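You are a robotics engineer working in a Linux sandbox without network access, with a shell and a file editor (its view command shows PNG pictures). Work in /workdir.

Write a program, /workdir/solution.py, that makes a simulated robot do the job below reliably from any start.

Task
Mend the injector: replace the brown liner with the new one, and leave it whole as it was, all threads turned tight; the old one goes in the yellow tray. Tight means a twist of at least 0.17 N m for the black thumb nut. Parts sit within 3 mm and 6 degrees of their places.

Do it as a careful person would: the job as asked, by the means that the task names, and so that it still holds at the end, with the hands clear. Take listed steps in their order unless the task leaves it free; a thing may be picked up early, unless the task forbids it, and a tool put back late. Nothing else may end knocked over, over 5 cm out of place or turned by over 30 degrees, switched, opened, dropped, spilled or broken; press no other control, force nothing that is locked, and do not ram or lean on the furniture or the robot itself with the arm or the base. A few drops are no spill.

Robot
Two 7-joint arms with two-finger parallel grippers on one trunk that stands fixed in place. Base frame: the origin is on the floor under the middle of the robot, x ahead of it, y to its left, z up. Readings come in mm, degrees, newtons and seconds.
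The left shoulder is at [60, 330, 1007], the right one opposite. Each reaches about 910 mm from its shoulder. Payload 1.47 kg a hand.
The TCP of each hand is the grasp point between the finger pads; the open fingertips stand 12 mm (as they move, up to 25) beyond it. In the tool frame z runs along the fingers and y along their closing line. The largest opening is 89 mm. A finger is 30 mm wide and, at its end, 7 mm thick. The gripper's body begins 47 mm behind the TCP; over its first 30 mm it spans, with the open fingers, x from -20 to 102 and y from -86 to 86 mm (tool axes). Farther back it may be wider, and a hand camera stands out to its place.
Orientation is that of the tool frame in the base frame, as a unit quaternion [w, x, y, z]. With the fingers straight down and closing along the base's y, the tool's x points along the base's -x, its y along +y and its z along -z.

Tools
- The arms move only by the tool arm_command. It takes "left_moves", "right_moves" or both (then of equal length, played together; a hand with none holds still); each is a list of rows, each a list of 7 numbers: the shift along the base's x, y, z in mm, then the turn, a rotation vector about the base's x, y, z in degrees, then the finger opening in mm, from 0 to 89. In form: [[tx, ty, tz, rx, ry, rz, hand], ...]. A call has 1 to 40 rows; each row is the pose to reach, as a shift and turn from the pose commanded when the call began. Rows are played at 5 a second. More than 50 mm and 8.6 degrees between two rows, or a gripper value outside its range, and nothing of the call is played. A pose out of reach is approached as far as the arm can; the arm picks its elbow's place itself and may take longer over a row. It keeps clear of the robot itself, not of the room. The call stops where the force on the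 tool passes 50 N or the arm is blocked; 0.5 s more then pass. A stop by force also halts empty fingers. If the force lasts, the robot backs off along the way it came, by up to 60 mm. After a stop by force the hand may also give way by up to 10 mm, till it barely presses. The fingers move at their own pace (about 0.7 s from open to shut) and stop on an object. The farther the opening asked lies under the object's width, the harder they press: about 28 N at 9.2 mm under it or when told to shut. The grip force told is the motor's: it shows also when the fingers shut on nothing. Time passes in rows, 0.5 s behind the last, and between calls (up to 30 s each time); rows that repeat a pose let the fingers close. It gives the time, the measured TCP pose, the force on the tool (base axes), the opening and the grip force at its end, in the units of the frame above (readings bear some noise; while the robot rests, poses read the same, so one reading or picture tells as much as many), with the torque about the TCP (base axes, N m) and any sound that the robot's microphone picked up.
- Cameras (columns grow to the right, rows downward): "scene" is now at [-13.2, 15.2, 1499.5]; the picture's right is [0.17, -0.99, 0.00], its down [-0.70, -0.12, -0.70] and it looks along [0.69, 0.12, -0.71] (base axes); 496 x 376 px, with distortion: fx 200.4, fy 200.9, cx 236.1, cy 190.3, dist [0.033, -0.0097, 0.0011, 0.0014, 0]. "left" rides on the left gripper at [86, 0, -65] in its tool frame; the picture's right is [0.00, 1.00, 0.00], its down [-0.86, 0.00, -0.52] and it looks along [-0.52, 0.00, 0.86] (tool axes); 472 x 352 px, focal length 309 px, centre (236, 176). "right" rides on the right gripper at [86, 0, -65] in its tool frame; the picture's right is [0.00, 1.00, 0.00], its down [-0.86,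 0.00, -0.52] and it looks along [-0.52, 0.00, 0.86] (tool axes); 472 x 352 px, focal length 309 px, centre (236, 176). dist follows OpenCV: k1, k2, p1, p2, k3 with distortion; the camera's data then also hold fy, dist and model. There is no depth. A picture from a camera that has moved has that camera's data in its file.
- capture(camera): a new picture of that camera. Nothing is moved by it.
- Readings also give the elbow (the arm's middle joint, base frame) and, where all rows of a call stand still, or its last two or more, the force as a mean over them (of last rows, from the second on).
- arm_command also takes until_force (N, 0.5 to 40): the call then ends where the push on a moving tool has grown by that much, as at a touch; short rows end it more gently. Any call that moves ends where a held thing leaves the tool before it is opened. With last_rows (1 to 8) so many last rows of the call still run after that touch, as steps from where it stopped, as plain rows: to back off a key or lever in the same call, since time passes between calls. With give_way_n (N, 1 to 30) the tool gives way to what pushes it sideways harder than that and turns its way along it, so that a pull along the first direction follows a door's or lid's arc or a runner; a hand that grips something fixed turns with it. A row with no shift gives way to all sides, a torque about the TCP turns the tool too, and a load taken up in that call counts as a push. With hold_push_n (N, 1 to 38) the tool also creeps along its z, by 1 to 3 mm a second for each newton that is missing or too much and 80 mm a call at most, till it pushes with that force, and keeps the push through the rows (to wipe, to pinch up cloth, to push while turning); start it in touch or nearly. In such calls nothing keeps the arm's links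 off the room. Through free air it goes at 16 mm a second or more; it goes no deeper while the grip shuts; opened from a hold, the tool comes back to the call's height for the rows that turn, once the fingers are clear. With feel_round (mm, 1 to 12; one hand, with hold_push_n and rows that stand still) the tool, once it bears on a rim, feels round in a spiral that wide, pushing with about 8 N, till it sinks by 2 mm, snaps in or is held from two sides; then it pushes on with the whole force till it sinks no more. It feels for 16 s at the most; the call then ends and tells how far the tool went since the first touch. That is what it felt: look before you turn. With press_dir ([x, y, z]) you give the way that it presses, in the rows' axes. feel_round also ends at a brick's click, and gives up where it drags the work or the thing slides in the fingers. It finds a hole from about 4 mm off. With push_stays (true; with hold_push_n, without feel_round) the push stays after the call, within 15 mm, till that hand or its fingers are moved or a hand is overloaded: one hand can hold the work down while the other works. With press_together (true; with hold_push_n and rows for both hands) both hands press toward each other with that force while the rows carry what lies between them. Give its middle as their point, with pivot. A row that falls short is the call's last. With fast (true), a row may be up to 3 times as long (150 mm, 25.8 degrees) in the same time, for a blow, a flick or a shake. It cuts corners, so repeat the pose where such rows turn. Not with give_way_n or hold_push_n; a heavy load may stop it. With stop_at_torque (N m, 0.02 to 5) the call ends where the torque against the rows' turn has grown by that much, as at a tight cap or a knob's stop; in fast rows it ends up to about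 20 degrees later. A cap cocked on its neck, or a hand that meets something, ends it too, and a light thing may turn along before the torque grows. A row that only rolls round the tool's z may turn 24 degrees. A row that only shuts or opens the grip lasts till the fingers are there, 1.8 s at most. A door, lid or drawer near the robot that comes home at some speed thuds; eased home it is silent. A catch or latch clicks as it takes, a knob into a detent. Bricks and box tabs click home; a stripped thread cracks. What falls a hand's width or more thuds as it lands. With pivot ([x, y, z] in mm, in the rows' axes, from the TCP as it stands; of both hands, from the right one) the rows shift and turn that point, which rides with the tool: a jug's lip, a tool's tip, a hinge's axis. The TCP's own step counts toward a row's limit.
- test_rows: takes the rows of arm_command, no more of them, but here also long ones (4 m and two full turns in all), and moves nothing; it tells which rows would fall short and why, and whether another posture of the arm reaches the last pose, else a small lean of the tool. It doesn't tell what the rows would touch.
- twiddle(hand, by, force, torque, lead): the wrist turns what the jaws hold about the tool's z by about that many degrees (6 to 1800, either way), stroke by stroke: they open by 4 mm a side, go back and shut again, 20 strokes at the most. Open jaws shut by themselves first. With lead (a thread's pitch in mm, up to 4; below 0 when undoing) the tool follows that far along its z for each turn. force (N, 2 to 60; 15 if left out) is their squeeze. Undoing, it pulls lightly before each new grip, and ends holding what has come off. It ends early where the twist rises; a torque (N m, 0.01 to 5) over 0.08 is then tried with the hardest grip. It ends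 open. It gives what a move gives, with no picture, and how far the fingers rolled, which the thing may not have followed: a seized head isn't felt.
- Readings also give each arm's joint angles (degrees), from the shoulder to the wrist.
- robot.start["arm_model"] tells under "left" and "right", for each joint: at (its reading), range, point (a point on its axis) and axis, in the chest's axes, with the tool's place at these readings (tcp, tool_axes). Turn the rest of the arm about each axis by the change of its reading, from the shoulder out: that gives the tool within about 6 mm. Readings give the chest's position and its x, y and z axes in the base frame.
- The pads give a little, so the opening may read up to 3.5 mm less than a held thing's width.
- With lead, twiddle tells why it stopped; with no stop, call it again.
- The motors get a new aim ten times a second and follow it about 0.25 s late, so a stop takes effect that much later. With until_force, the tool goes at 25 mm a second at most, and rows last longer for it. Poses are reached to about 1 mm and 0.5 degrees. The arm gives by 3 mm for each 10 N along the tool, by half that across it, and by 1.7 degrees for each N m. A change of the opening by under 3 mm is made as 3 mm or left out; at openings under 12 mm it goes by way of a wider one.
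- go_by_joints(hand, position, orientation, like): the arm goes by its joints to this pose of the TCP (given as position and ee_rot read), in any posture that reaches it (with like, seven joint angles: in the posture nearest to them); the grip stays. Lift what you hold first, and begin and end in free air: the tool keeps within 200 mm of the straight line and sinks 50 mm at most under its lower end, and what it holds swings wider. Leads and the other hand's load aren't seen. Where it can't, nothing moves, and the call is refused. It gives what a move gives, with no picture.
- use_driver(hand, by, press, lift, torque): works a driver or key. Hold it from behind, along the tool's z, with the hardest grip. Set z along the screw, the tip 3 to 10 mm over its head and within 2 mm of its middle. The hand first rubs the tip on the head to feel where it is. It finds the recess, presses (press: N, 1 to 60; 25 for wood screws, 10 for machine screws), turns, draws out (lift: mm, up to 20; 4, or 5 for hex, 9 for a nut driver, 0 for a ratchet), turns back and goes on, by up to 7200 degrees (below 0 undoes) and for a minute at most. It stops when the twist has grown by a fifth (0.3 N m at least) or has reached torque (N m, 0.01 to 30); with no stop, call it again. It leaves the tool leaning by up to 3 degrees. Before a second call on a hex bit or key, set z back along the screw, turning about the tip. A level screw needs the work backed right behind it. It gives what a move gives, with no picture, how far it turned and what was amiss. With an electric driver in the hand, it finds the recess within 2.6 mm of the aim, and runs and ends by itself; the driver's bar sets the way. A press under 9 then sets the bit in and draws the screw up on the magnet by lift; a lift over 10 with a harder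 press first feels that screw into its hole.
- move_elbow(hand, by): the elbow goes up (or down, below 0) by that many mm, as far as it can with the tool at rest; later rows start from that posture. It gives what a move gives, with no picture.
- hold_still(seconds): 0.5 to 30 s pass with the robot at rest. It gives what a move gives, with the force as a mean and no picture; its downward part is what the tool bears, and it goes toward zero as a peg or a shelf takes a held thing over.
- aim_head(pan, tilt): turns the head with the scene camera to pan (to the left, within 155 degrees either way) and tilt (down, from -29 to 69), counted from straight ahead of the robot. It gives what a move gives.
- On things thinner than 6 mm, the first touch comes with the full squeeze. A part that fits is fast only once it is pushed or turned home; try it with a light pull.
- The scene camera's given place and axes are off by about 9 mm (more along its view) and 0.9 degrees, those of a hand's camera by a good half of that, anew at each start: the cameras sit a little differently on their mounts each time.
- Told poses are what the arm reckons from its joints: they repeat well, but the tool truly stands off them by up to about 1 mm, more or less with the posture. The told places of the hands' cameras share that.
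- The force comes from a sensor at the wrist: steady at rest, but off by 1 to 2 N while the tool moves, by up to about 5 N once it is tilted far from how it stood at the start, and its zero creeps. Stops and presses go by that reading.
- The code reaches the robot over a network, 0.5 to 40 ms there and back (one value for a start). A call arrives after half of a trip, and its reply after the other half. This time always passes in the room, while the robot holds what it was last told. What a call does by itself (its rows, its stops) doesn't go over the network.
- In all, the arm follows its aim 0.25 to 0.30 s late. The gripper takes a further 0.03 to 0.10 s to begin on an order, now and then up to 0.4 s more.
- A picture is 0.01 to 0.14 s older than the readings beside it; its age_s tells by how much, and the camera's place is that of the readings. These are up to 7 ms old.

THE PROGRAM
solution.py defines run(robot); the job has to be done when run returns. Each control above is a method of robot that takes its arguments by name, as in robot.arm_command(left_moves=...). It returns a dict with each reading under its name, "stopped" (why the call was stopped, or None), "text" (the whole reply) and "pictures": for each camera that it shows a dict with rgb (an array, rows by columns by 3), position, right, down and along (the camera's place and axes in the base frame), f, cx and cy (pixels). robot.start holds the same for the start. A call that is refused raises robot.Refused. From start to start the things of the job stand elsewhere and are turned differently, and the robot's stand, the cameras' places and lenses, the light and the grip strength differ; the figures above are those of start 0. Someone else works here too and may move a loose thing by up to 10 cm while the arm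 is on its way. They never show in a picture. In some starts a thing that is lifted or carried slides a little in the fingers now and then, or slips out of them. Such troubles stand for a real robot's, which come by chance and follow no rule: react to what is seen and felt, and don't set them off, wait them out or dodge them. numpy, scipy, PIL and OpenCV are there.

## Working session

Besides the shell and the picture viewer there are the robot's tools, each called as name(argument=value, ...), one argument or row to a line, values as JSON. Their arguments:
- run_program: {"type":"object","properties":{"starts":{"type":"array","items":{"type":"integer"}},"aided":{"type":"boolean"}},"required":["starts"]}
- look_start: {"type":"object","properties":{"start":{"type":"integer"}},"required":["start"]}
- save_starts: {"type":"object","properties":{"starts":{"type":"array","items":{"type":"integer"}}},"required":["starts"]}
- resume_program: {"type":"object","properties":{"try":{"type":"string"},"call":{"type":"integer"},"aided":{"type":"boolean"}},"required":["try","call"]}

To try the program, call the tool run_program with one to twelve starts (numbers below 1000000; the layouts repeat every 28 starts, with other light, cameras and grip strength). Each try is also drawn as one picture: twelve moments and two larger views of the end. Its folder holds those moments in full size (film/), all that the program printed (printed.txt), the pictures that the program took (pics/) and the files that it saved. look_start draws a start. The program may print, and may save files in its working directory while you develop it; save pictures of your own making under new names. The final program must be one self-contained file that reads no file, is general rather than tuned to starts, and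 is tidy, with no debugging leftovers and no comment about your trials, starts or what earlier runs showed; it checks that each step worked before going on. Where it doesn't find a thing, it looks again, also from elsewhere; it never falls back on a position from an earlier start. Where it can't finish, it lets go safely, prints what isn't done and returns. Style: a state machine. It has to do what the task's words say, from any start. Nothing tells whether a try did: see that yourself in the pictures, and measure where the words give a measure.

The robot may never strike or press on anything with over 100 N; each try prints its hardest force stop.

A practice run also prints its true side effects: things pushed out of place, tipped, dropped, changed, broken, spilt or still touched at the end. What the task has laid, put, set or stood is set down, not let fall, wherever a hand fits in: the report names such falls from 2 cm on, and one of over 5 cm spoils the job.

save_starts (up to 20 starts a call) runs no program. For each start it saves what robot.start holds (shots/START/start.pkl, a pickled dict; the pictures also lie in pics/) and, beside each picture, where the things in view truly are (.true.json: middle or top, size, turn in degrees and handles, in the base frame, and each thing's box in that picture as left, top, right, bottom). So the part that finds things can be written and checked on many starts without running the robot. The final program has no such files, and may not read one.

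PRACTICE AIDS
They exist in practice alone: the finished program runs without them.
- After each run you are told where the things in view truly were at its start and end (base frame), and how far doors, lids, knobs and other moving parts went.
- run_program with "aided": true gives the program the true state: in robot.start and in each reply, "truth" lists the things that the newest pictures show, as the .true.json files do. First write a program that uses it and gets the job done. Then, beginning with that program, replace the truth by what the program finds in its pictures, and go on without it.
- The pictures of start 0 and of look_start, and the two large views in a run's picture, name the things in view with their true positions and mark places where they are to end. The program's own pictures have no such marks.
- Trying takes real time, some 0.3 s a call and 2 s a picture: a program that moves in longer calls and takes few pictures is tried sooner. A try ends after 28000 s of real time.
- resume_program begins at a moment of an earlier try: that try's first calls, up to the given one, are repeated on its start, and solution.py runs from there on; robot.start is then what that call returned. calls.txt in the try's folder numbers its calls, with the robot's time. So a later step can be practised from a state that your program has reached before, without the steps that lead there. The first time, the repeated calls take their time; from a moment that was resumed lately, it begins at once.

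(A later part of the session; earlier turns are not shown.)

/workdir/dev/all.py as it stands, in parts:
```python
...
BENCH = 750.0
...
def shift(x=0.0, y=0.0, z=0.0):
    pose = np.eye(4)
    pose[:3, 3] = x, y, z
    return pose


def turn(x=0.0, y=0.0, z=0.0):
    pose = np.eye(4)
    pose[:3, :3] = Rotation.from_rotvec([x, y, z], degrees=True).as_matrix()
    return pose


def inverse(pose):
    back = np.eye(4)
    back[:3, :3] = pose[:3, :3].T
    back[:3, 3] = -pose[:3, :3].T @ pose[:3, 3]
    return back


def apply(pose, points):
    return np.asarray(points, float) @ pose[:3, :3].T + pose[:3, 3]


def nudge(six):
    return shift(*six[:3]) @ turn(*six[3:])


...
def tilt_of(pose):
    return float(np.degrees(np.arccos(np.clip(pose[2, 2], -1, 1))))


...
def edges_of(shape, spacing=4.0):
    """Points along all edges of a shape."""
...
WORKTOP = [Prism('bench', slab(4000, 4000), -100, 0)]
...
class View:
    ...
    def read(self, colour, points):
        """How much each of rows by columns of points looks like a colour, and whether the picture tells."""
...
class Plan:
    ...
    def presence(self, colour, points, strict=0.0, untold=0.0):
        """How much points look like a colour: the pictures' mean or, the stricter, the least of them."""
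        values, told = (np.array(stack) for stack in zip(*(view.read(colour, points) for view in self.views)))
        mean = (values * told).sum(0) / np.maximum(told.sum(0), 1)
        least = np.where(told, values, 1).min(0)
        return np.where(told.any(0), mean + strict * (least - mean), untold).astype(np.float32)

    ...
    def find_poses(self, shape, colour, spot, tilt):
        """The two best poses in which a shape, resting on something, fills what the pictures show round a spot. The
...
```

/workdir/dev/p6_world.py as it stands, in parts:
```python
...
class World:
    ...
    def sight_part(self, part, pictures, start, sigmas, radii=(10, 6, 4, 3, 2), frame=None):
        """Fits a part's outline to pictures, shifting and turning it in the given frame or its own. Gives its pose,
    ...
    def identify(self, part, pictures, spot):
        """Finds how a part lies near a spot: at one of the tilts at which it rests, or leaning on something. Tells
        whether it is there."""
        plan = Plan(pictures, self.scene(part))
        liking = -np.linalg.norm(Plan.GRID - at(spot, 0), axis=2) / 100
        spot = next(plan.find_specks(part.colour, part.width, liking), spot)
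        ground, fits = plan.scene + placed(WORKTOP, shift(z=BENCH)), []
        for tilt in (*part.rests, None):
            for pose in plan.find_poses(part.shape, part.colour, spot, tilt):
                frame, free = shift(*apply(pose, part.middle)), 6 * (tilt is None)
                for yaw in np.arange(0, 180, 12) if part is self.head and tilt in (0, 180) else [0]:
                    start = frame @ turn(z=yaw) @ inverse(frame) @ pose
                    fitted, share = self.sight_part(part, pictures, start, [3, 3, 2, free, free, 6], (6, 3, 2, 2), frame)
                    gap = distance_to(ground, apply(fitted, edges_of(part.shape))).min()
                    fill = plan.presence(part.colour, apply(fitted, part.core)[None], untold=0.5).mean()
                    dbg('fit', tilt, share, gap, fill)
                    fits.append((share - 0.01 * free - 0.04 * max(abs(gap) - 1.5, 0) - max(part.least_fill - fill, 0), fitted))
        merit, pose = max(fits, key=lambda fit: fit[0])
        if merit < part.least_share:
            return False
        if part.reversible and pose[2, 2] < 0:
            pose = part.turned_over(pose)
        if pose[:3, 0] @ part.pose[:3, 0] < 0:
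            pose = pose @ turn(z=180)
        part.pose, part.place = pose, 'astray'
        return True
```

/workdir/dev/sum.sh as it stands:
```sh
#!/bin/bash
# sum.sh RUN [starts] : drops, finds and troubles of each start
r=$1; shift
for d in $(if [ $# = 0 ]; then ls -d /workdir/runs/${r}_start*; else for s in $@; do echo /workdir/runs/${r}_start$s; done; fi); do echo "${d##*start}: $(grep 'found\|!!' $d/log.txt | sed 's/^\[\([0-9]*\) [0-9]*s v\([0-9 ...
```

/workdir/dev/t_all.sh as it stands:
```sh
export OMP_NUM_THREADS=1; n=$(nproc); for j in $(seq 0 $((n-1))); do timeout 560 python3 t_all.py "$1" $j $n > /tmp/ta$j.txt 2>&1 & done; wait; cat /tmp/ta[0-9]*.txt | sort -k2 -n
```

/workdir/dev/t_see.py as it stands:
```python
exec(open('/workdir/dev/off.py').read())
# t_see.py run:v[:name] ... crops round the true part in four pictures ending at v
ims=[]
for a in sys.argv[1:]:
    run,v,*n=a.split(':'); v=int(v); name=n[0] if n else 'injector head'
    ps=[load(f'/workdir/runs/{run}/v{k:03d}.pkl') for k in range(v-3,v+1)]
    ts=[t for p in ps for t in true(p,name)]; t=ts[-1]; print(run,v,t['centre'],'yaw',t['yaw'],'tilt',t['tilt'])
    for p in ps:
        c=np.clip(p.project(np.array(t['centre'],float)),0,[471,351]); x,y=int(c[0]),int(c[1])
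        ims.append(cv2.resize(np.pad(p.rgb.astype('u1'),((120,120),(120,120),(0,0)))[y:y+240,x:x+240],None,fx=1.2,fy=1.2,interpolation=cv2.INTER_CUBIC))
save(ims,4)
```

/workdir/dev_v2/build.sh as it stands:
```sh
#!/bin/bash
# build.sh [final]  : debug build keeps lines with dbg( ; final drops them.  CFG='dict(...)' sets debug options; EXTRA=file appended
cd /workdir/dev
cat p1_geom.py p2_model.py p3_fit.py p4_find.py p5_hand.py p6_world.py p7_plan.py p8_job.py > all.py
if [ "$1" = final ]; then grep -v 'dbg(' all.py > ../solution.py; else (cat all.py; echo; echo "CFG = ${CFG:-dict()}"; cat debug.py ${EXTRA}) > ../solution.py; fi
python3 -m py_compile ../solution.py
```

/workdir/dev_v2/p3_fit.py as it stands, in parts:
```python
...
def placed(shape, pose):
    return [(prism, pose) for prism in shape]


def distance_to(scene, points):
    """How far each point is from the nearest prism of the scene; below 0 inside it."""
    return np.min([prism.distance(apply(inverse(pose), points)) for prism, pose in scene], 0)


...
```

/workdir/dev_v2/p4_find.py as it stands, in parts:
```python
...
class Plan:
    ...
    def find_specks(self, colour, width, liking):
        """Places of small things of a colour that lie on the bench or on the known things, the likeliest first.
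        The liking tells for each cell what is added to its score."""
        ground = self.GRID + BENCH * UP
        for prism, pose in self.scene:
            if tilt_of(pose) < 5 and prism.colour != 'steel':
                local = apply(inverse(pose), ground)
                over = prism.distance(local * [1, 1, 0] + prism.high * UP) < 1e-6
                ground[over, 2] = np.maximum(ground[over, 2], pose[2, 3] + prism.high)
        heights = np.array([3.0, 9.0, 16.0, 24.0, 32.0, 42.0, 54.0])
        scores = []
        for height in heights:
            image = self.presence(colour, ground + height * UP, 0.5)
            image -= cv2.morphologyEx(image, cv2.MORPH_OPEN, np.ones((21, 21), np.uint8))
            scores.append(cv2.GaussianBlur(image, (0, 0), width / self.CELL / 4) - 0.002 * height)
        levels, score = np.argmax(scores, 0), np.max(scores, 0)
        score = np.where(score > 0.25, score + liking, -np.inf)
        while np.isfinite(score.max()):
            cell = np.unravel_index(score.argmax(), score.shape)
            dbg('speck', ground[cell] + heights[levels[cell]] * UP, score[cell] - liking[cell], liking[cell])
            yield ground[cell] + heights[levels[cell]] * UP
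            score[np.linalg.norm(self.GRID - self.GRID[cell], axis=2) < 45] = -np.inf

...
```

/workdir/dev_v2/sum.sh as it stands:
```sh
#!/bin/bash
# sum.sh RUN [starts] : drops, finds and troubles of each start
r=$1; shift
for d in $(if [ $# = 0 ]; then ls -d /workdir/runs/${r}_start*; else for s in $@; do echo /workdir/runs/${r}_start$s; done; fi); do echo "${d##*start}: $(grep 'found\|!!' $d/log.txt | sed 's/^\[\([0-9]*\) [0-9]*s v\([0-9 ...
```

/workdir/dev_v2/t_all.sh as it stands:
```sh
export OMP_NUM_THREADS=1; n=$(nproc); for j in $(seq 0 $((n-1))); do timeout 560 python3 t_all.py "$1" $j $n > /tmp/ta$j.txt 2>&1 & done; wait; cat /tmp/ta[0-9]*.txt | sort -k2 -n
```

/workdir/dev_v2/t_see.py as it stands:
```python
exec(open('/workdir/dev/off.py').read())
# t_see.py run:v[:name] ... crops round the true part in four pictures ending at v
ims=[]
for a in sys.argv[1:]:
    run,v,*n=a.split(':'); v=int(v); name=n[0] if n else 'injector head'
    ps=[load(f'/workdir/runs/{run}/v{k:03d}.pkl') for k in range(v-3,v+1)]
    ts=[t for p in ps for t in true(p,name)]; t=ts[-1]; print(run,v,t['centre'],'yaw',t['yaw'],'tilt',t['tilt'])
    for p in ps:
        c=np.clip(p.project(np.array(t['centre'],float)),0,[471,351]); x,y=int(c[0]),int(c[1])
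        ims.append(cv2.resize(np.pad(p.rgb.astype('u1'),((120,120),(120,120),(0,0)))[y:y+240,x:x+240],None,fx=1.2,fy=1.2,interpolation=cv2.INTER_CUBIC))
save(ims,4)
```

```bash
cd /workdir/dev; python3 - <<'E'
s=open('p6_world.py').read()
a=s.index("        ground, fits = plan.scene + placed(WORKTOP"); b=s.index("        if merit < part.least_share:")
s=s[:a]+'''        ground = plan.scene + placed(WORKTOP, shift(z=BENCH))

        def rate(pose, change, free):
            frame = shift(*apply(pose, part.middle))
            pose, share = self.sight_part(part, pictures, frame @ change @ inverse(frame) @ pose, [3, 3, 2, free, free, 6], (6, 3, 2, 2), frame)
            gap = distance_to(ground, apply(pose, edges_of(part.shape))).min()
            fill = plan.presence(part.colour, apply(pose, part.core)[None], untold=0.5).mean()
            dbg('fit', tilt_of(pose), share, gap, fill)
            return share - 0.01 * free - 0.04 * max(abs(gap) - 1.5, 0) - max(part.least_fill - fill, 0), pose

        resting = best_of(rate(pose, turn(z=yaw), 0) for tilt in part.rests for pose in plan.find_poses(part.shape, part.colour, spot, tilt)
                          for yaw in (np.arange(0, 180, 12) if part is self.head and tilt in (0, 180) else [0]))
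        leaning = best_of(rate(pose, shift(), 6) for pose in plan.find_poses(part.shape, part.colour, spot, None))
        for change in np.random.default_rng(0).normal(size=(40, 6)) * [2, 2, 2, 6, 6, 4]:
            if part is self.head and max(resting[0], leaning[0]) < 0.5:
                leaning = best_of([leaning, rate(leaning[1], nudge(change), 6)])
        merit, pose = best_of([resting, leaning])
'''+s[b:]
open('p6_world.py','w').write(s)
s=open('p3_fit.py').read()
s+='''

def best_of(choices):
    """Of tuples that begin with their merit, the one with the most."""
    return max(choices, key=lambda choice: choice[0])
'''
open('p3_fit.py','w').write(s)
E
bash t_all.sh "k==2 and t>2" | cut -c1-150
```

```text
   45 016_start7 head z 763.0 tilt 100 -> t101 e1.7 | (t101 e2 0.57) (t101 e2 0.57) (t90 e3 0.31) lost 0 16s
   115 020_start47 head z 775.0 tilt 100 -> t101 e1.3 | (t101 e1 0.74) (t100 e1 0.74) (t90 e4 0.41) lost 0 19s
   135 022_start70 head z 779.0 tilt 12 -> t12 e1.3 | (t12 e1 0.52) (t12 e1 0.51) (t12 e1 0.51) lost 1 27s
   150 023_start63 head z 773.0 tilt 26 -> t26 e1.5 | (t26 e2 0.62) (t20 e3 0.36) (t180 e10 0.29) lost 0 22s
   153 023_start63 head z 765.0 tilt 90 -> t90 e0.9 | (t90 e1 0.52) (t94 e2 0.37) (t101 e1 0.24) lost 1 16s
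   154 023_start65 head z 775.0 tilt 13 -> t14 e1.0 | (t14 e1 0.50) (t13 e1 0.50) (t14 e1 0.50) lost 0 31s
   159 023_start84 head z 849.0 tilt 52 -> t52 e0.6 | (t52 e1 0.82) (t90 e4 0.23) (t0 e10 0.21) lost 0 22s
   161 023_start84 head z 763.0 tilt 100 -> t101 e0.8 | (t101 e1 0.60) (t90 e2 0.28) (t127 e18 0.27) lost 1 19s
   172 023_start92 head z 765.0 tilt 90 -> t90 e0.6 | (t90 e1 0.47) (t141 e10 0.23) (t142 e10 0.23) lost 1 26s
   175 023_start94 head z 769.0 tilt 128 -> t128 e0.7 | (t128 e1 0.60) (t121 e4 0.27) (t101 e2 0.17) lost 0 21s
XX 164 023_start87 head z 778.0 tilt 10 -> None | (t10 e1 0.39) (t10 e1 0.39) (t10 e1 0.39) lost 1 29s
XX 178 023_start97 head z 839.0 tilt 10 -> t180 e30.8 | (t180 e31 0.50) (t180 e32 0.43) (t180 e31 0.39) lost 0 23s
```

```bash
cd /workdir/dev; python3 t_see.py 023_start97:77 023_start87:44; grep -n "v7[4-7]\]" /workdir/runs/023_start97/log.txt | cut -c1-140 | grep -v "head lost\| fit " | head -20;  grep -n "v73\]" /workdir/runs/023_start97/log.txt | cut -c1-140 | head
```

```text
023_start97 77 [599.0, 39.0, 839.0] yaw 71.0 tilt 10
023_start87 44 [642.0, 149.0, 778.0] yaw -71.0 tilt 10
421:[367 689s v77] speck [602.  82. 829.] 0.48 -1.67
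490:[367 689s v77] found the head astray [595.4  69.5 840.5] 180.0 165.41
491:[367 689s v77] speck [650. -92. 753.] 0.8 -0.14
416:[359 677s v73] again injector 0.63 [-1.6  1.4  0. ] 0.17
417:[359 677s v73] the injector [-0.3 -2.6 -0.1] 0.89 470
418:[359 677s v73] again tray 0.3 [-81.6 237.8   0. ] -78.8
419:[359 677s v73] again rod 0.22 [668.  80. 750.]
420:[359 677s v73] speck [584. -84. 753.] 0.84 -0.13
```

View /tmp/a.png

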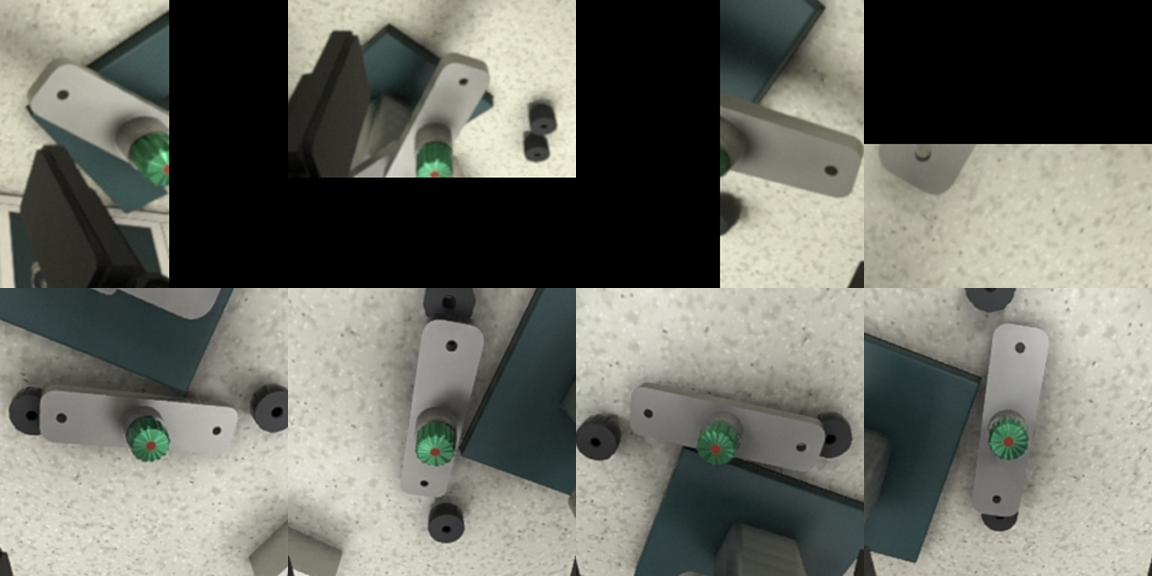

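```bash
cd /workdir/dev; sed -i 's/heights = np.array(\[3.0, 9.0, 16.0, 24.0, 32.0, 42.0, 54.0\])/heights = np.array([3.0, 9.0, 16.0, 24.0, 32.0, 42.0, 54.0, 68.0, 82.0, 96.0, 110.0])/' p4_find.py; grep -n "heights = " p4_find.py; cat t_specks.py; time python3 t_specks.py 2>&1 | tail -30 | cut -c1-150
```

```text
128:        heights = np.array([3.0, 9.0, 16.0, 24.0, 32.0, 42.0, 54.0, 68.0, 82.0, 96.0, 110.0])
__name__='x'
exec(open('/workdir/dev/t_drop.py').read())
eps=pickle.load(open('/workdir/tmp/eps.pkl','rb'))
log=[]
def dbg(*a): log.append(a)
sel=[int(a) for a in sys.argv[1:]] or range(len(eps))
rooms={}
for i in sel:
    ep=eps[i]; w=world_of(ep); part=w.parts[ep['k']]
    ck=pickle.load(open(sorted(glob.glob(ep['run']+'/ck*.pkl'))[0],'rb')); w.room,w.margin,w.back=(ck['world'][k] for k in('room','margin','back'))
    pics=[load(f) for f in ep['high']]; focus=pics[0].tool[:3,3]
    t0=time.time(); log.clear()
    liking=-np.linalg.norm(Plan.GRID-at(focus,0),axis=2)/1000-10.0*(w.margin<2)
    sp=[s for s,_ in zip(Plan(pics,w.scene(part)).find_specks(part.colour,part.width,liking),range(4))]
    c=np.array(ep['t']['centre'])
    print(i,part.name[4:9],'went',round(apart(c,focus)),'z',c[2],'tilt',ep['t']['tilt'],'|',' | '.join('%s d%.0f dz%.0f s%.2f%s'%('*' if apart(s,c)<(40 if ep['k']>3 else 14) else ' ',apart(s,c),s[2]-c[2],l[2],' OUT' if l[3]<-5 else '') for s,l in zip(sp,log)),'%.1fs'%(time.time()-t0))
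23 brown went 71 z 753.0 tilt 90 | * d30 dz0 s0.91 | * d21 dz0 s0.90 |   d356 dz0 s0.98 |   d346 dz0 s0.98 1.7s
24 new l went 25 z 753.0 tilt 90 | * d10 dz0 s0.95 | * d36 dz0 s0.91 |   d165 dz10 s0.62 |   d185 dz10 s0.58 1.9s
25 head went 15 z 768.0 tilt 0 | * d1 dz14 s0.74 2.3s
26 seal  went 18 z 765.0 tilt 0 | * d0 dz1 s0.70 |   d341 dz27 s0.86 |   d278 dz67 s0.74 |   d233 dz95 s0.58 2.2s
27 brown went 65 z 753.0 tilt 90 | * d29 dz0 s0.93 | * d26 dz0 s0.91 |   d276 dz39 s0.88 |   d297 dz39 s0.86 2.1s
28 new l went 2 z 805.0 tilt 0 | * d1 dz24 s0.95 |   d86 dz-42 s0.64 |   d72 dz-42 s0.61 |   d55 dz-42 s0.51 1.9s
29 head went 2 z 768.0 tilt 0 | * d0 dz14 s0.73 2.3s
30 seal  went 19 z 754.0 tilt 0 | * d1 dz-1 s0.72 |   d310 dz38 s0.84 |   d249 dz78 s0.71 |   d99 dz38 s0.48 1.9s
31 brown went 100 z 753.0 tilt 90 | * d17 dz0 s0.91 | * d33 dz0 s0.84 |   d280 dz51 s0.83 |   d156 dz65 s0.76 1.9s
32 new l went 10 z 829.0 tilt 90 | * d10 dz0 s0.97 | * d36 dz-0 s0.81 |   d81 dz-66 s0.60 |   d80 dz-66 s0.60 2.1s
33 head went 0 z 768.0 tilt 0 | * d0 dz14 s0.72 |   d340 dz6 s0.76 |   d294 dz36 s0.64 |   d235 dz78 s0.46 2.1s
34 seal  went 10 z 754.0 tilt 0 | * d1 dz-1 s0.83 |   d289 dz5 s0.94 |   d231 dz50 s0.82 |   d311 dz20 s0.89 2.1s
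35 brown went 18 z 757.0 tilt 90 | * d23 dz0 s0.89 |   d313 dz-4 s0.99 |   d264 dz35 s0.90 |   d319 dz9 s0.94 2.0s
36 new l went 29 z 765.0 tilt 90 | * d8 dz-2 s0.99 | * d37 dz-2 s0.98 |   d70 dz-2 s0.56 |   d87 dz-2 s0.44 2.1s
37 head went 2 z 768.0 tilt 0 | * d0 dz14 s0.72 |   d206 dz36 s0.61 |   d145 dz92 s0.27 2.3s
38 seal  went 0 z 754.0 tilt 0 | * d1 dz-1 s0.85 |   d237 dz64 s0.81 |   d239 dz38 s0.79 |   d122 dz182 s0.65 1.9s
39 brown went 67 z 753.0 tilt 90 | * d31 dz0 s0.86 | * d33 dz0 s0.83 |   d373 dz29 s0.89 |   d371 dz29 s0.84 2.0s
40 new l went 1 z 805.0 tilt 0 | * d1 dz24 s0.95 |   d61 dz-42 s0.72 |   d68 dz-42 s0.61 |   d77 dz-42 s0.57 2.1s
41 head went 2 z 768.0 tilt 0 | * d1 dz14 s0.74 |   d383 dz-15 s0.85 |   d338 dz14 s0.74 |   d285 dz50 s0.60 2.5s
42 seal  went 199 z 758.0 tilt 90 | * d4 dz-5 s0.87 |   d201 dz24 s0.89 |   d223 dz34 s0.70 |   d160 dz60 s0.78 2.2s
43 brown went 46 z 753.0 tilt 90 | * d29 dz0 s0.91 | * d32 dz0 s0.89 |   d292 dz0 s0.98 |   d290 dz0 s0.97 2.0s
44 new l went 38 z 801.0 tilt 0 | * d1 dz-24 s0.92 |   d438 dz3 s0.81 |   d79 dz-38 s0.43 |   d359 dz45 s0.70 2.0s
45 head went 88 z 763.0 tilt 100 | * d13 dz-4 s0.58 2.3s
46 seal  went 24 z 754.0 tilt 0 | * d1 dz-1 s0.85 |   d216 dz12 s0.79 |   d199 dz38 s0.80 |   d241 dz38 s0.82 2.0s
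47 brown went 31 z 753.0 tilt 90 | * d15 dz0 s0.92 | * d32 dz0 s0.90 |   d336 dz6 s0.97 |   d283 dz21 s0.93 2.2s
48 new l went 2 z 805.0 tilt 0 | * d1 dz24 s0.94 |   d60 dz-42 s0.56 |   d65 dz-42 s0.55 |   d71 dz-42 s0.43 1.9s
49 head went 0 z 768.0 tilt 0 | * d1 dz14 s0.71 |   d289 dz64 s0.57 |   d244 dz92 s0.40 2.2s
50 seal  went 16 z 754.0 tilt 0 | * d1 dz-1 s0.75 |   d297 dz78 s0.75 |   d249 dz106 s0.67 |   d331 dz78 s0.74 2.0s
51 brown went 98 z 753.0 tilt 90 | * d25 dz0 s0.85 | * d34 dz0 s0.79 |   d453 dz13 s0.97 |   d404 dz13 s0.91 2.1s
52 new l went 1 z 805.0 tilt 0 | * d2 dz24 s0.92 |   d66 dz-42 s0.54 |   d81 dz-42 s0.52 |   d66 dz-42 s0.46 2.0s
real	1m52.441s
user	2m48.245s
sys	0m5.329s
```

```bash
cd /workdir/dev; python3 - <<'E'
def sub(f,a,b):
    s=open(f).read(); assert s.count(a)==1,(f,a,s.count(a)); open(f,'w').write(s.replace(a,b))
sub('p4_find.py',"""        scores = []
        for height in heights:
""","""        ceiling = cv2.dilate(ground[..., 2], np.ones((51, 51), np.uint8)) - ground[..., 2] + 55
        scores = []
        for height in heights:
""")
sub('p4_find.py',"""(0, 0), width / self.CELL / 4) - 0.002 * height)""","""(0, 0), width / self.CELL / 4) * (height < ceiling) - 0.002 * height)""")
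E
python3 t_specks.py 26 30 31 33 37 38 49 50 2>&1 | tail -30 | cut -c1-150; bash t_all.sh "i in (178,164)" | cut -c1-150;  CFG="dict(drops=[(2,'park')]+[(2,'fit')]*5, rows=(3,18), cap=2400, until='w.old.place==\"tray\" and w.head.place==\"injector\"')" ./build.sh
```

```text
26 seal  went 18 z 765.0 tilt 0 | * d0 dz1 s0.70 |   d341 dz27 s0.86 |   d134 dz20 s0.34 |   d298 dz39 s0.50 2.3s
30 seal  went 19 z 754.0 tilt 0 | * d1 dz-1 s0.72 |   d310 dz38 s0.84 |   d99 dz38 s0.48 |   d244 dz-1 s0.48 2.1s
31 brown went 100 z 753.0 tilt 90 | * d17 dz0 s0.91 | * d33 dz0 s0.84 |   d280 dz51 s0.83 |   d115 dz6 s0.46 2.1s
33 head went 0 z 768.0 tilt 0 | * d0 dz14 s0.72 |   d340 dz6 s0.76 |   d294 dz36 s0.64 2.3s
37 head went 2 z 768.0 tilt 0 | * d0 dz14 s0.72 |   d206 dz36 s0.61 2.3s
38 seal  went 0 z 754.0 tilt 0 | * d1 dz-1 s0.85 |   d239 dz38 s0.79 |   d237 dz50 s0.75 |   d95 dz60 s0.61 2.3s
49 head went 0 z 768.0 tilt 0 | * d1 dz14 s0.71 2.3s
50 seal  went 16 z 754.0 tilt 0 | * d1 dz-1 s0.75 |   d77 dz48 s0.38 |   d253 dz-1 s0.55 |   d306 dz20 s0.56 2.1s
XX 164 023_start87 head z 778.0 tilt 10 -> None | (t10 e1 0.39) (t10 e1 0.39) (t10 e1 0.39) lost 1 30s
XX 178 023_start97 head z 839.0 tilt 10 -> t180 e32.2 | (t180 e32 0.52) (t180 e33 0.42) (t180 e32 0.34) lost 0 24s
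```

run_program(
  starts=[61,63,65,70,84,86,87,90,92,94,97,99],
  aided=true,
)

```text
start 61: the program ran to its end; ended at 369 s after 181 calls; force stops 0; side effects: split head on the floor; picture: runs/024_start61/film.png
truly, at the start (base frame, mm): injector body middle [549.0, 16.0, 799.0], turned -120.0 degrees; new liner middle [631.0, 223.0, 793.0], turned -82.0 degrees; injector head middle [549.0, 16.0, 844.0], turned -120.0 degrees; black thumb nut middle [571.0, 55.0, 846.0], turned -120.0 degrees; black thumb nut middle [526.0, -23.0, 846.0], turned -120.0 degrees; split scrap top [642.0, -209.0, 754.0], turned -83.0 degrees; yellow tray middle [642.0, -209.0, 762.0], turned -83.0 degrees; liner holder middle [631.0, 223.0, 767.0], turned -82.0 degrees
truly, at the end (base frame, mm): injector body middle [549.0, 16.0, 799.0], turned -120.0 degrees; black thumb nut middle [620.0, 120.0, 760.0], turned 137.0 degrees; black thumb nut middle [650.0, -20.0, 760.0], turned 17.0 degrees; split scrap top [642.0, -209.0, 754.0], turned -83.0 degrees; liner holder middle [631.0, 223.0, 767.0], turned -82.0 degrees
Not done: the first thumb nut is not in its place; the secon

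start 63: the program ran to its end; ended at 967 s after 477 calls; force stops 0; side effects: none; picture: runs/024_start63/film.png
truly, at the start (base frame, mm): injector body middle [573.0, 80.0, 799.0], turned -35.0 degrees; new liner middle [618.0, 262.0, 793.0], turned -97.0 degrees; injector head middle [573.0, 80.0, 844.0], turned -35.0 degrees; black thumb nut middle [536.0, 106.0, 846.0], turned -35.0 degrees; black thumb nut middle [610.0, 54.0, 846.0], turned -35.0 degrees; split scrap top [640.0, -175.0, 754.0], turned -77.0 degrees; liner holder middle [618.0, 262.0, 767.0], turned -97.0 degrees; yellow tray middle [640.0, -175.0, 762.0], turned -77.0 degrees
truly, at the end (base frame, mm): injector body middle [573.0, 80.0, 799.0], turned -35.0 degrees; injector head middle [574.0, 79.0, 844.0], turned -35.0 degrees; black thumb nut middle [539.0, -30.0, 760.0], turned 114.0 degrees; black thumb nut middle [520.0, 211.0, 760.0], turned -176.0 degrees; brown liner middle [652.0, -173.0, 757.0], turned 93.0 degrees; split scrap top [640.0, -176.0, 754.0], turned -77.0 degrees; liner holder middle [618.0, 262.0, 767.0], turned -97.0 degrees; yellow tray middle [640.0, -176.0, 762.0], turned -77.0 degrees; vial cap middle [854.0, -50.0, 782.0], turned -90.0 degrees; vial cap middle [854.0, -93.0, 782.0], turned -90.0 degrees; injector leaflet middle [908.0, 213.0, 883.0], turned -93.0 degrees; preparation rack middle [890.0, -100.0, 761.0], turned -90.0 degrees; sample vial middle [897.0, -107.0, 768.0], turned -90.0 degrees; headspace cap middle [855.0, -210.0, 821.0], turned -90.0 degrees; headspace vial middle [855.0, -210.0, 787.0], turned -90.0 degrees
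enough

start 65: the program ran to its end; ended at 678 s after 324 calls; force stops 0; side effects: none; picture: runs/024_start65/film.png
truly, at the start (base frame, mm): injector body middle [576.0, 119.0, 799.0], turned -69.0 degrees; new liner middle [670.0, 362.0, 793.0], turned -82.0 degrees; injector head middle [576.0, 119.0, 844.0], turned -69.0 degrees; black thumb nut middle [560.0, 161.0, 846.0], turned -69.0 degrees; black thumb nut middle [592.0, 77.0, 846.0], turned -69.0 degrees; split scrap top [626.0, -100.0, 754.0], turned -82.0 degrees; yellow tray middle [626.0, -100.0, 762.0], turned -82.0 degrees; liner holder middle [670.0, 362.0, 767.0], turned -82.0 degrees
truly, at the end (base frame, mm): injector body middle [576.0, 120.0, 799.0], turned -69.0 degrees; injector head middle [576.0, 119.0, 844.0], turned -69.0 degrees; black thumb nut middle [611.0, 0.0, 760.0], turned 8.0 degrees; black thumb nut middle [601.0, 260.0, 760.0], turned -119.0 degrees; split scrap top [626.0, -101.0, 754.0], turned -82.0 degrees; yellow tray middle [626.0, -101.0, 762.0], turned -82.0 degrees; liner holder middle [670.0, 362.0, 767.0], turned -82.0 degrees; preparation rack middle [940.0, 0.0, 761.0], turned -90.0 degrees; headspace vial middle [905.0, -110.0, 787.0], turned -90.0 degrees
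enough

start 70: the program ran to its end; ended at 935 s after 460 calls; force stops 0; side effects: split head on the floor; picture: runs/024_start70/film.png
truly, at the start (base frame, mm): injector body middle [661.0, -52.0, 799.0], turned -78.0 degrees; new liner middle [704.0, 227.0, 793.0], turned -102.0 degrees; injector head middle [661.0, -52.0, 844.0], turned -78.0 degrees; black thumb nut middle [652.0, -8.0, 846.0], turned -78.0 degrees; black thumb nut middle [671.0, -96.0, 846.0], turned -78.0 degrees; split scrap top [750.0, -224.0, 754.0], turned -105.0 degrees; liner holder middle [704.0, 227.0, 767.0], turned -102.0 degrees; yellow tray middle [750.0, -224.0, 762.0], turned -105.0 degrees
truly, at the end (base frame, mm): injector body middle [614.0, -21.0, 799.0], turned -78.0 degrees; black thumb nut middle [651.0, 111.0, 760.0], turned -114.0 degrees; black thumb nut middle [631.0, 171.0, 760.0], turned 99.0 degrees; split scrap top [750.0, -224.0, 754.0], turned -105.0 degrees; liner holder middle [704.0, 227.0, 767.0], turned -102.0 degrees
truly, parts that move: vortex cup slides from 0 (shut) to 3 (open) mm: -0 at the start, -0 to -0 on the way, -0 at the end
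Not done: the first thumb nut is not in its place; the secon

start 84: the program ran to its end; ended at 514 s after 254 calls; force stops 0; side effects: none; picture: runs/024_start84/film.png
truly, at the start (base frame, mm): injector body middle [670.0, 250.0, 799.0], turned -100.0 degrees; new liner middle [742.0, 424.0, 793.0], turned -76.0 degrees; injector head middle [670.0, 250.0, 844.0], turned -100.0 degrees; black thumb nut middle [678.0, 294.0, 846.0], turned -100.0 degrees; black thumb nut middle [662.0, 206.0, 846.0], turned -100.0 degrees; split scrap top [714.0, 18.0, 754.0], turned -89.0 degrees
truly, at the end (base frame, mm): injector body middle [670.0, 250.0, 799.0], turned -100.0 degrees; injector head middle [670.0, 250.0, 844.0], turned -100.0 degrees; black thumb nut middle [650.0, 130.0, 760.0], turned 46.0 degrees; black thumb nut middle [660.0, 380.0, 760.0], turned -174.0 degrees; brown liner middle [727.0, 17.0, 757.0], turned -85.0 degrees; split scrap top [713.0, 18.0, 754.0], turned -89.0 degrees; liner holder middle [742.0, 424.0, 767.0], turned -76.0 degrees; yellow tray middle [713.0, 18.0, 762.0], turned -89.0 degrees; vial cap middle [954.0, 100.0, 782.0], turned -90.0 degrees; sample vial middle [954.0, 100.0, 768.0], turned -90.0 degrees; injector leaflet middle [1036.0, 409.0, 883.0], turned -91.0 degrees; preparation rack middle [990.0, 50.0, 761.0], turned -90.0 degrees; headspace vial middle [955.0, -60.0, 787.0], turned -90.0 degrees
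enough

start 86: the program ran to its end; ended at 620 s after 309 calls; force stops 0; side effects: none; picture: runs/024_start86/film.png
truly, at the start (base frame, mm): injector body middle [733.0, 204.0, 799.0], turned -91.0 degrees; new liner middle [681.0, 358.0, 793.0], turned -94.0 degrees; injector head middle [733.0, 204.0, 844.0], turned -91.0 degrees; black thumb nut middle [733.0, 249.0, 846.0], turned -91.0 degrees; black thumb nut middle [732.0, 159.0, 846.0], turned -91.0 degrees; split scrap top [645.0, -85.0, 754.0], turned -84.0 degrees; yellow tray middle [645.0, -85.0, 762.0], turned -84.0 degrees; liner holder middle [681.0, 358.0, 767.0], turned -94.0 degrees
truly, at the end (base frame, mm): injector body middle [733.0, 204.0, 799.0], turned -91.0 degrees; injector head middle [733.0, 204.0, 844.0], turned -91.0 degrees; black thumb nut middle [620.0, 270.0, 760.0], turned 176.0 degrees; black thumb nut middle [600.0, 209.0, 760.0], turned -85.0 degrees; brown liner middle [659.0, -84.0, 757.0], turned 100.0 degrees; split scrap top [646.0, -86.0, 754.0], turned -84.0 degrees; liner holder middle [681.0, 358.0, 767.0], turned -94.0 degrees; injector leaflet middle [930.0, 334.0, 883.0], turned -84.0 degrees; preparation rack middle [940.0, 0.0, 761.0], turned -90.0 degrees; yellow tray middle [646.0, -86.0, 762.0], turned -84.0 degrees; headspace cap middle [905.0, -110.0, 821.0], turned -90.0 degrees; headspace vial middle [905.0, -110.0, 787.0], turned -90.0 degrees; headspace vial middle [913.0, -162.0, 787.0], turned -90.0 degrees
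enough

start 87: the program ran to its end; ended at 685 s after 318 calls; force stops 0; side effects: none; picture: runs/024_start87/film.png
truly, at the start (base frame, mm): injector body middle [567.0, 80.0, 799.0], turned -83.0 degrees; new liner middle [683.0, 311.0, 793.0], turned -95.0 degrees; injector head middle [567.0, 80.0, 844.0], turned -83.0 degrees; black thumb nut middle [561.0, 125.0, 846.0], turned -83.0 degrees; black thumb nut middle [572.0, 36.0, 846.0], turned -83.0 degrees; split scrap top [643.0, -135.0, 754.0], turned -94.0 degrees; yellow tray middle [643.0, -135.0, 762.0], turned -94.0 degrees
truly, at the end (base frame, mm): injector body middle [567.0, 81.0, 799.0], turned -83.0 degrees; injector head middle [566.0, 81.0, 844.0], turned -84.0 degrees; black thumb nut middle [672.0, 100.0, 760.0], turned 167.0 degrees; black thumb nut middle [671.0, 160.0, 760.0], turned 65.0 degrees; brown liner middle [655.0, -134.0, 757.0], turned 80.0 degrees; split scrap top [643.0, -135.0, 754.0], turned -94.0 degrees; yellow tray middle [643.0, -135.0, 762.0], turned -94.0 degrees; liner holder middle [683.0, 311.0, 767.0], turned -95.0 degrees; vial cap middle [904.0, -101.0, 782.0], turned -90.0 degrees; sample vial middle [904.0, -101.0, 768.0], turned -90.0 degrees; headspace cap middle [905.0, -160.0, 821.0], turned -90.0 degrees; preparation rack middle [940.0, -50.0, 761.0], turned -90.0 degrees; headspace vial middle [905.0, -160.0, 787.0], turned -90.0 degrees
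enough

start 90: the program ran to its end; ended at 814 s after 388 calls; force stops 0; side effects: none; picture: runs/024_start90/film.png
truly, at the start (base frame, mm): injector body middle [520.0, 132.0, 799.0], turned -51.0 degrees; new liner middle [598.0, 370.0, 793.0], turned -81.0 degrees; injector head middle [520.0, 132.0, 844.0], turned -51.0 degrees; black thumb nut middle [492.0, 166.0, 846.0], turned -51.0 degrees; black thumb nut middle [549.0, 97.0, 846.0], turned -51.0 degrees; split scrap top [571.0, -70.0, 754.0], turned -85.0 degrees; yellow tray middle [571.0, -70.0, 762.0], turned -85.0 degrees; liner holder middle [598.0, 370.0, 767.0], turned -81.0 degrees
truly, at the end (base frame, mm): injector body middle [521.0, 132.0, 799.0], turned -51.0 degrees; injector head middle [521.0, 131.0, 844.0], turned -51.0 degrees; black thumb nut middle [602.0, 40.0, 760.0], turned 54.0 degrees; black thumb nut middle [501.0, 270.0, 760.0], turned 144.0 degrees; brown liner middle [583.0, -77.0, 757.0], turned -112.0 degrees; split scrap top [571.0, -70.0, 754.0], turned -85.0 degrees; yellow tray middle [571.0, -70.0, 762.0], turned -85.0 degrees; liner holder middle [598.0, 370.0, 767.0], turned -81.0 degrees; vial cap middle [804.0, 50.0, 782.0], turned -90.0 degrees; sample vial middle [804.0, 50.0, 768.0], turned -90.0 degrees; vial cap middle [804.0, 7.0, 782.0], turned -90.0 degrees; injector leaflet middle [818.0, 338.0, 883.0], turned -85.0 degrees; vial cap middle [847.0, -7.0, 782.0], turned -90.0 degrees; preparation rack middle [840.0, 0.0, 761.0], turned -90.0 degrees; headspace cap middle [805.0, -110.0, 821.0], turned -90.0 degrees; sample vial middle [847.0, -7.0, 768.0], turned -90.0 degrees
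enough

start 92: the program ran to its end; ended at 1218 s after 579 calls; force stops 0; side effects: none; picture: runs/024_start92/film.png
truly, at the start (base frame, mm): injector body middle [549.0, 195.0, 799.0], turned -63.0 degrees; new liner middle [640.0, 364.0, 793.0], turned -101.0 degrees; injector head middle [549.0, 195.0, 844.0], turned -63.0 degrees; black thumb nut middle [529.0, 235.0, 846.0], turned -63.0 degrees; black thumb nut middle [569.0, 154.0, 846.0], turned -63.0 degrees; split scrap top [614.0, -70.0, 754.0], turned -100.0 degrees; yellow tray middle [614.0, -70.0, 762.0], turned -100.0 degrees; liner holder middle [640.0, 364.0, 767.0], turned -101.0 degrees
truly, at the end (base frame, mm): injector body middle [549.0, 195.0, 799.0], turned -63.0 degrees; injector head middle [550.0, 194.0, 844.0], turned -63.0 degrees; black thumb nut middle [611.0, 89.0, 760.0], turned 27.0 degrees; black thumb nut middle [551.0, 60.0, 760.0], turned 107.0 degrees; brown liner middle [627.0, -72.0, 757.0], turned 84.0 degrees; split scrap top [614.0, -71.0, 754.0], turned -100.0 degrees; liner holder middle [640.0, 364.0, 767.0], turned -101.0 degrees; yellow tray middle [614.0, -71.0, 762.0], turned -100.0 degrees; injector leaflet middle [905.0, 327.0, 883.0], turned -83.0 degrees; preparation rack middle [890.0, 0.0, 761.0], turned -90.0 degrees; headspace vial middle [855.0, -110.0, 787.0], turned -90.0 degrees
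enough

start 94: the program ran to its end; ended at 785 s after 372 calls; force stops 0; side effects: split head on the floor; picture: runs/024_start94/film.png
truly, at the start (base frame, mm): injector body middle [582.0, 39.0, 799.0], turned -55.0 degrees; new liner middle [592.0, 268.0, 793.0], turned -109.0 degrees; injector head middle [582.0, 39.0, 844.0], turned -55.0 degrees; black thumb nut middle [556.0, 76.0, 846.0], turned -55.0 degrees; black thumb nut middle [608.0, 2.0, 846.0], turned -55.0 degrees; split scrap top [581.0, -136.0, 754.0], turned -98.0 degrees; yellow tray middle [581.0, -136.0, 762.0], turned -98.0 degrees; liner holder middle [592.0, 268.0, 767.0], turned -109.0 degrees; headspace cap middle [805.0, -210.0, 821.0], turned -90.0 degrees
truly, at the end (base frame, mm): injector body middle [582.0, 40.0, 799.0], turned -55.0 degrees; black thumb nut middle [490.0, -20.0, 760.0], turned -23.0 degrees; black thumb nut middle [641.0, 140.0, 760.0], turned -160.0 degrees; brown liner middle [595.0, -139.0, 757.0], turned 78.0 degrees; split scrap top [581.0, -136.0, 754.0], turned -98.0 degrees; liner holder middle [592.0, 268.0, 767.0], turned -109.0 degrees
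Not done: the first thumb nut is not in its place; the secon

start 97: the program ran to its end; ended at 730 s after 395 calls; force stops 0; side effects: none; picture: runs/024_start97/film.png
truly, at the start (base frame, mm): injector body middle [609.0, 43.0, 799.0], turned -115.0 degrees; new liner middle [582.0, 202.0, 793.0], turned -96.0 degrees; injector head middle [609.0, 43.0, 844.0], turned -115.0 degrees; black thumb nut middle [627.0, 84.0, 846.0], turned -115.0 degrees; black thumb nut middle [590.0, 3.0, 846.0], turned -115.0 degrees; split scrap top [584.0, -238.0, 754.0], turned -115.0 degrees; yellow tray middle [584.0, -238.0, 762.0], turned -115.0 degrees; liner holder middle [582.0, 202.0, 767.0], turned -96.0 degrees; headspace cap middle [805.0, -260.0, 821.0], turned -90.0 degrees
truly, at the end (base frame, mm): injector body middle [609.0, 44.0, 799.0], turned -115.0 degrees; injector head middle [539.0, 100.0, 768.0], turned -113.0 degrees; black thumb nut middle [494.0, 63.0, 760.0], turned -39.0 degrees; black thumb nut middle [579.0, -91.0, 760.0], turned -12.0 degrees; brown liner middle [650.0, 256.0, 753.0], turned -142.0 degrees; split scrap top [584.0, -238.0, 754.0], turned -115.0 degrees; liner holder middle [582.0, 202.0, 767.0], turned -96.0 degrees
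Not done: the first thumb nut is not in its place; the secon

start 99: the program ran to its end; ended at 411 s after 189 calls; force stops 0; side effects: none; picture: runs/024_start99/film.png
truly, at the start (base frame, mm): injector body middle [586.0, 48.0, 799.0], turned -106.0 degrees; new liner middle [559.0, 276.0, 793.0], turned -72.0 degrees; injector head middle [586.0, 48.0, 844.0], turned -106.0 degrees; black thumb nut middle [598.0, 91.0, 846.0], turned -106.0 degrees; black thumb nut middle [574.0, 4.0, 846.0], turned -106.0 degrees; split scrap top [521.0, -156.0, 754.0], turned -127.0 degrees; yellow tray middle [521.0, -156.0, 762.0], turned -127.0 degrees; liner holder middle [559.0, 276.0, 767.0], turned -72.0 degrees
truly, at the end (base frame, mm): injector body middle [586.0, 48.0, 799.0], turned -106.0 degrees; injector head middle [670.0, 65.0, 768.0], turned -79.0 degrees; black thumb nut middle [489.0, 100.0, 760.0], turned -111.0 degrees; black thumb nut middle [470.0, 39.0, 760.0], turned 5.0 degrees; split scrap top [521.0, -156.0, 754.0], turned -127.0 degrees; liner holder middle [559.0, 276.0, 767.0], turned -72.0 degrees
Not done: the first thumb nut is not in its place; the secon
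```

```bash
cd /workdir/dev; ./sum.sh 024; for s in 61 70 94; do grep "choice\|DROP" /workdir/runs/024_start$s/log.txt | tail -4 | cut -c1-120; done
```

```text
61: 112v13 park: slip|179v45 search: head isn't where hand can get at it|181v45 Not done: first thumb nut is not in its place; second thumb nut|
63: 108v13 park: slip|128v21 head bench [501 189 768 ] 0 0|237v36 fit: slip|256v44 head bench [453 231 768 ] 0 0|268v46 fit: slip|287v54 head bench [453 232 768 ] 0 0|300v56 fit: slip|319v64 head astray [579 82 856] 13 -19|352v72 head bench [700 169 768 ] 0 0|373v78 fit: slip|392v86 head bench [652 163 768 ] 0 0|409v94 second thumb nut astray [683 216 762] 45 51|443v102 second thumb nut bench [521 210 760 ] 0 0|457v104 fit: slip|
65: 113v13 park: slip|132v21 head astray [633 142 804] 47 18|165v29 head bench [670 209 768 ] 0 0|270v48 take: fingers shut to 11 mm instead of 22|290v56 head bench [752 222 768 ] 0 0|304v58 fit: slip|
70: 127v16 park: slip|146v24 head bench [581 89 768 ] 0 0|250v39 fit: slip|269v47 head astray [605 22 846] 0 -24|301v55 head bench [569 140 768 ] 0 0|315v57 fit: slip|334v65 head bench [576 112 768 ] 0 0|355v71 fit: slip|374v79 head bench [567 83 768 ] 0 0|390v81 fit: slip|457v113 search: head isn't where hand can get at it|460v113 Not done: first thumb nut is not in its place; second thumb nu|
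84: 115v13 park: slip|134v21 head bench [629 439 768 ] 0 0|235v36 fit: slip|
86: 114v13 park: slip|133v21 head bench [654 121 768 ] 0 0|150v29 second thumb nut astray [558 130 761] 43 156|186v37 second thumb nut bench [599 209 760 ] 0 0|289v53 fit: slip|
87: 111v13 park: slip|130v21 head astray [585 170 778] 11 96|164v29 head bench [600 220 768 ] 0 0|267v44 fit: slip|286v52 head bench [599 223 768 ] 0 0|299v54 fit: slip|
90: 115v13 park: slip|135v21 head bench [610 199 768 ] 0 0|236v36 fit: slip|255v44 head astray [560 162 780] 0 -6|288v52 head bench [610 200 768 ] 0 0|301v54 fit: slip|320v62 head bench [610 198 768 ] 0 0|330v64 take: fingers shut to 11 mm instead of 22|350v72 head bench [662 166 768 ] 0 0|367v75 fit: slip|
92: 113v13 park: slip|132v21 head astray [661 258 764] 90 25|165v29 head bench [535 361 768 ] 0 0|264v44 fit: slip|283v52 head bench [532 364 768 ] 0 0|296v54 fit: slip|315v62 head astray [667 222 765 ] 90 175|348v70 head astray [682 223 764] 90 -167|383v78 head bench [680 266 768 ] 0 0|396v80 fit: slip|416v88 head astray [626 245 775] 9 26|450v96 head bench [660 229 768 ] 0 0|463v98 fit: slip|482v106 head astray [635 224 776] 9 24|515v114 head bench [660 230 768 ] 0 0|529v116 fit: slip|548v124 head bench [655 230 768 ] 0 0|
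94: 115v13 park: slip|134v21 head bench [527 141 768 ] 0 0|236v36 fit: slip|255v44 head astray [532 127 775] 11 124|288v52 head bench [500 150 768 ] 0 0|301v54 fit: slip|369v86 search: head isn't where hand can get at it|372v86 Not done: first thumb nut is not in its place; second thumb nut|
97: 110v13 park: slip|129v21 head bench [538 100 768 ] 0 0|146v29 second thumb nut astray [497 193 762] 90 161|182v37 second thumb nut bench [578 -90 760 ] 0 0|210v40 discard: tray isn't where it was|222v45 discard: tray isn't where it was|233v50 discard: tray isn't where it was|245v55 discard: tray isn't where it was|256v60 discard: tray isn't where it was|268v65 discard: tray isn't where it was|279v70 discard: tray isn't where it was|291v75 discard: tray isn't where it was|302v80 discard: tray isn't where it was|314v85 discard: tray isn't where it was|325v90 discard: tray isn't where it was|337v95 discard: tray isn't where it was|349v100 discard: tray isn't where it was|361v105 discard: tray isn't where it was|372v110 discard: tray isn't where it was|384v115 discard: tray isn't where it was|395v115 Not done: first thumb nut is not in its place; second thumb nu|
99: 110v13 park: slip|178v45 head astray [669 65 768] 125 19|187v49 search: head isn't where hand can get at it|189v49 Not done: first thumb nut is not in its place; second thumb nut|
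[95 219s v12] choice [650.  -20.  778.8] 149.3 0.0
[105 242s v13] choice [548.7  16.1 862.7] 59.7 0.0 0.0 True
[109 252s v13] choice [539.9 190.3 787.4] 118.71 0.0
[110 254s v13] DROP the head 2
[353 759s v71] DROP the head 3
[374 786s v79] choice [567.4  83.1 786.7] 291.28 0.0 0.0 True
[379 806s v81] choice [567.3  83.1 786.7] 276.4 0.0 -0.0 True
[388 828s v81] DROP the head 9
[262 570s v44] choice [500.  150.  786.7] 307.31 0.0 0.0 True
[288 616s v52] choice [500.5 150.3 786.7] 293.11 0.0 0.0 True
[293 641s v54] choice [500.7 150.4 786.7] 8.13 0.0 -0.0 True
[299 657s v54] DROP the head 6
```

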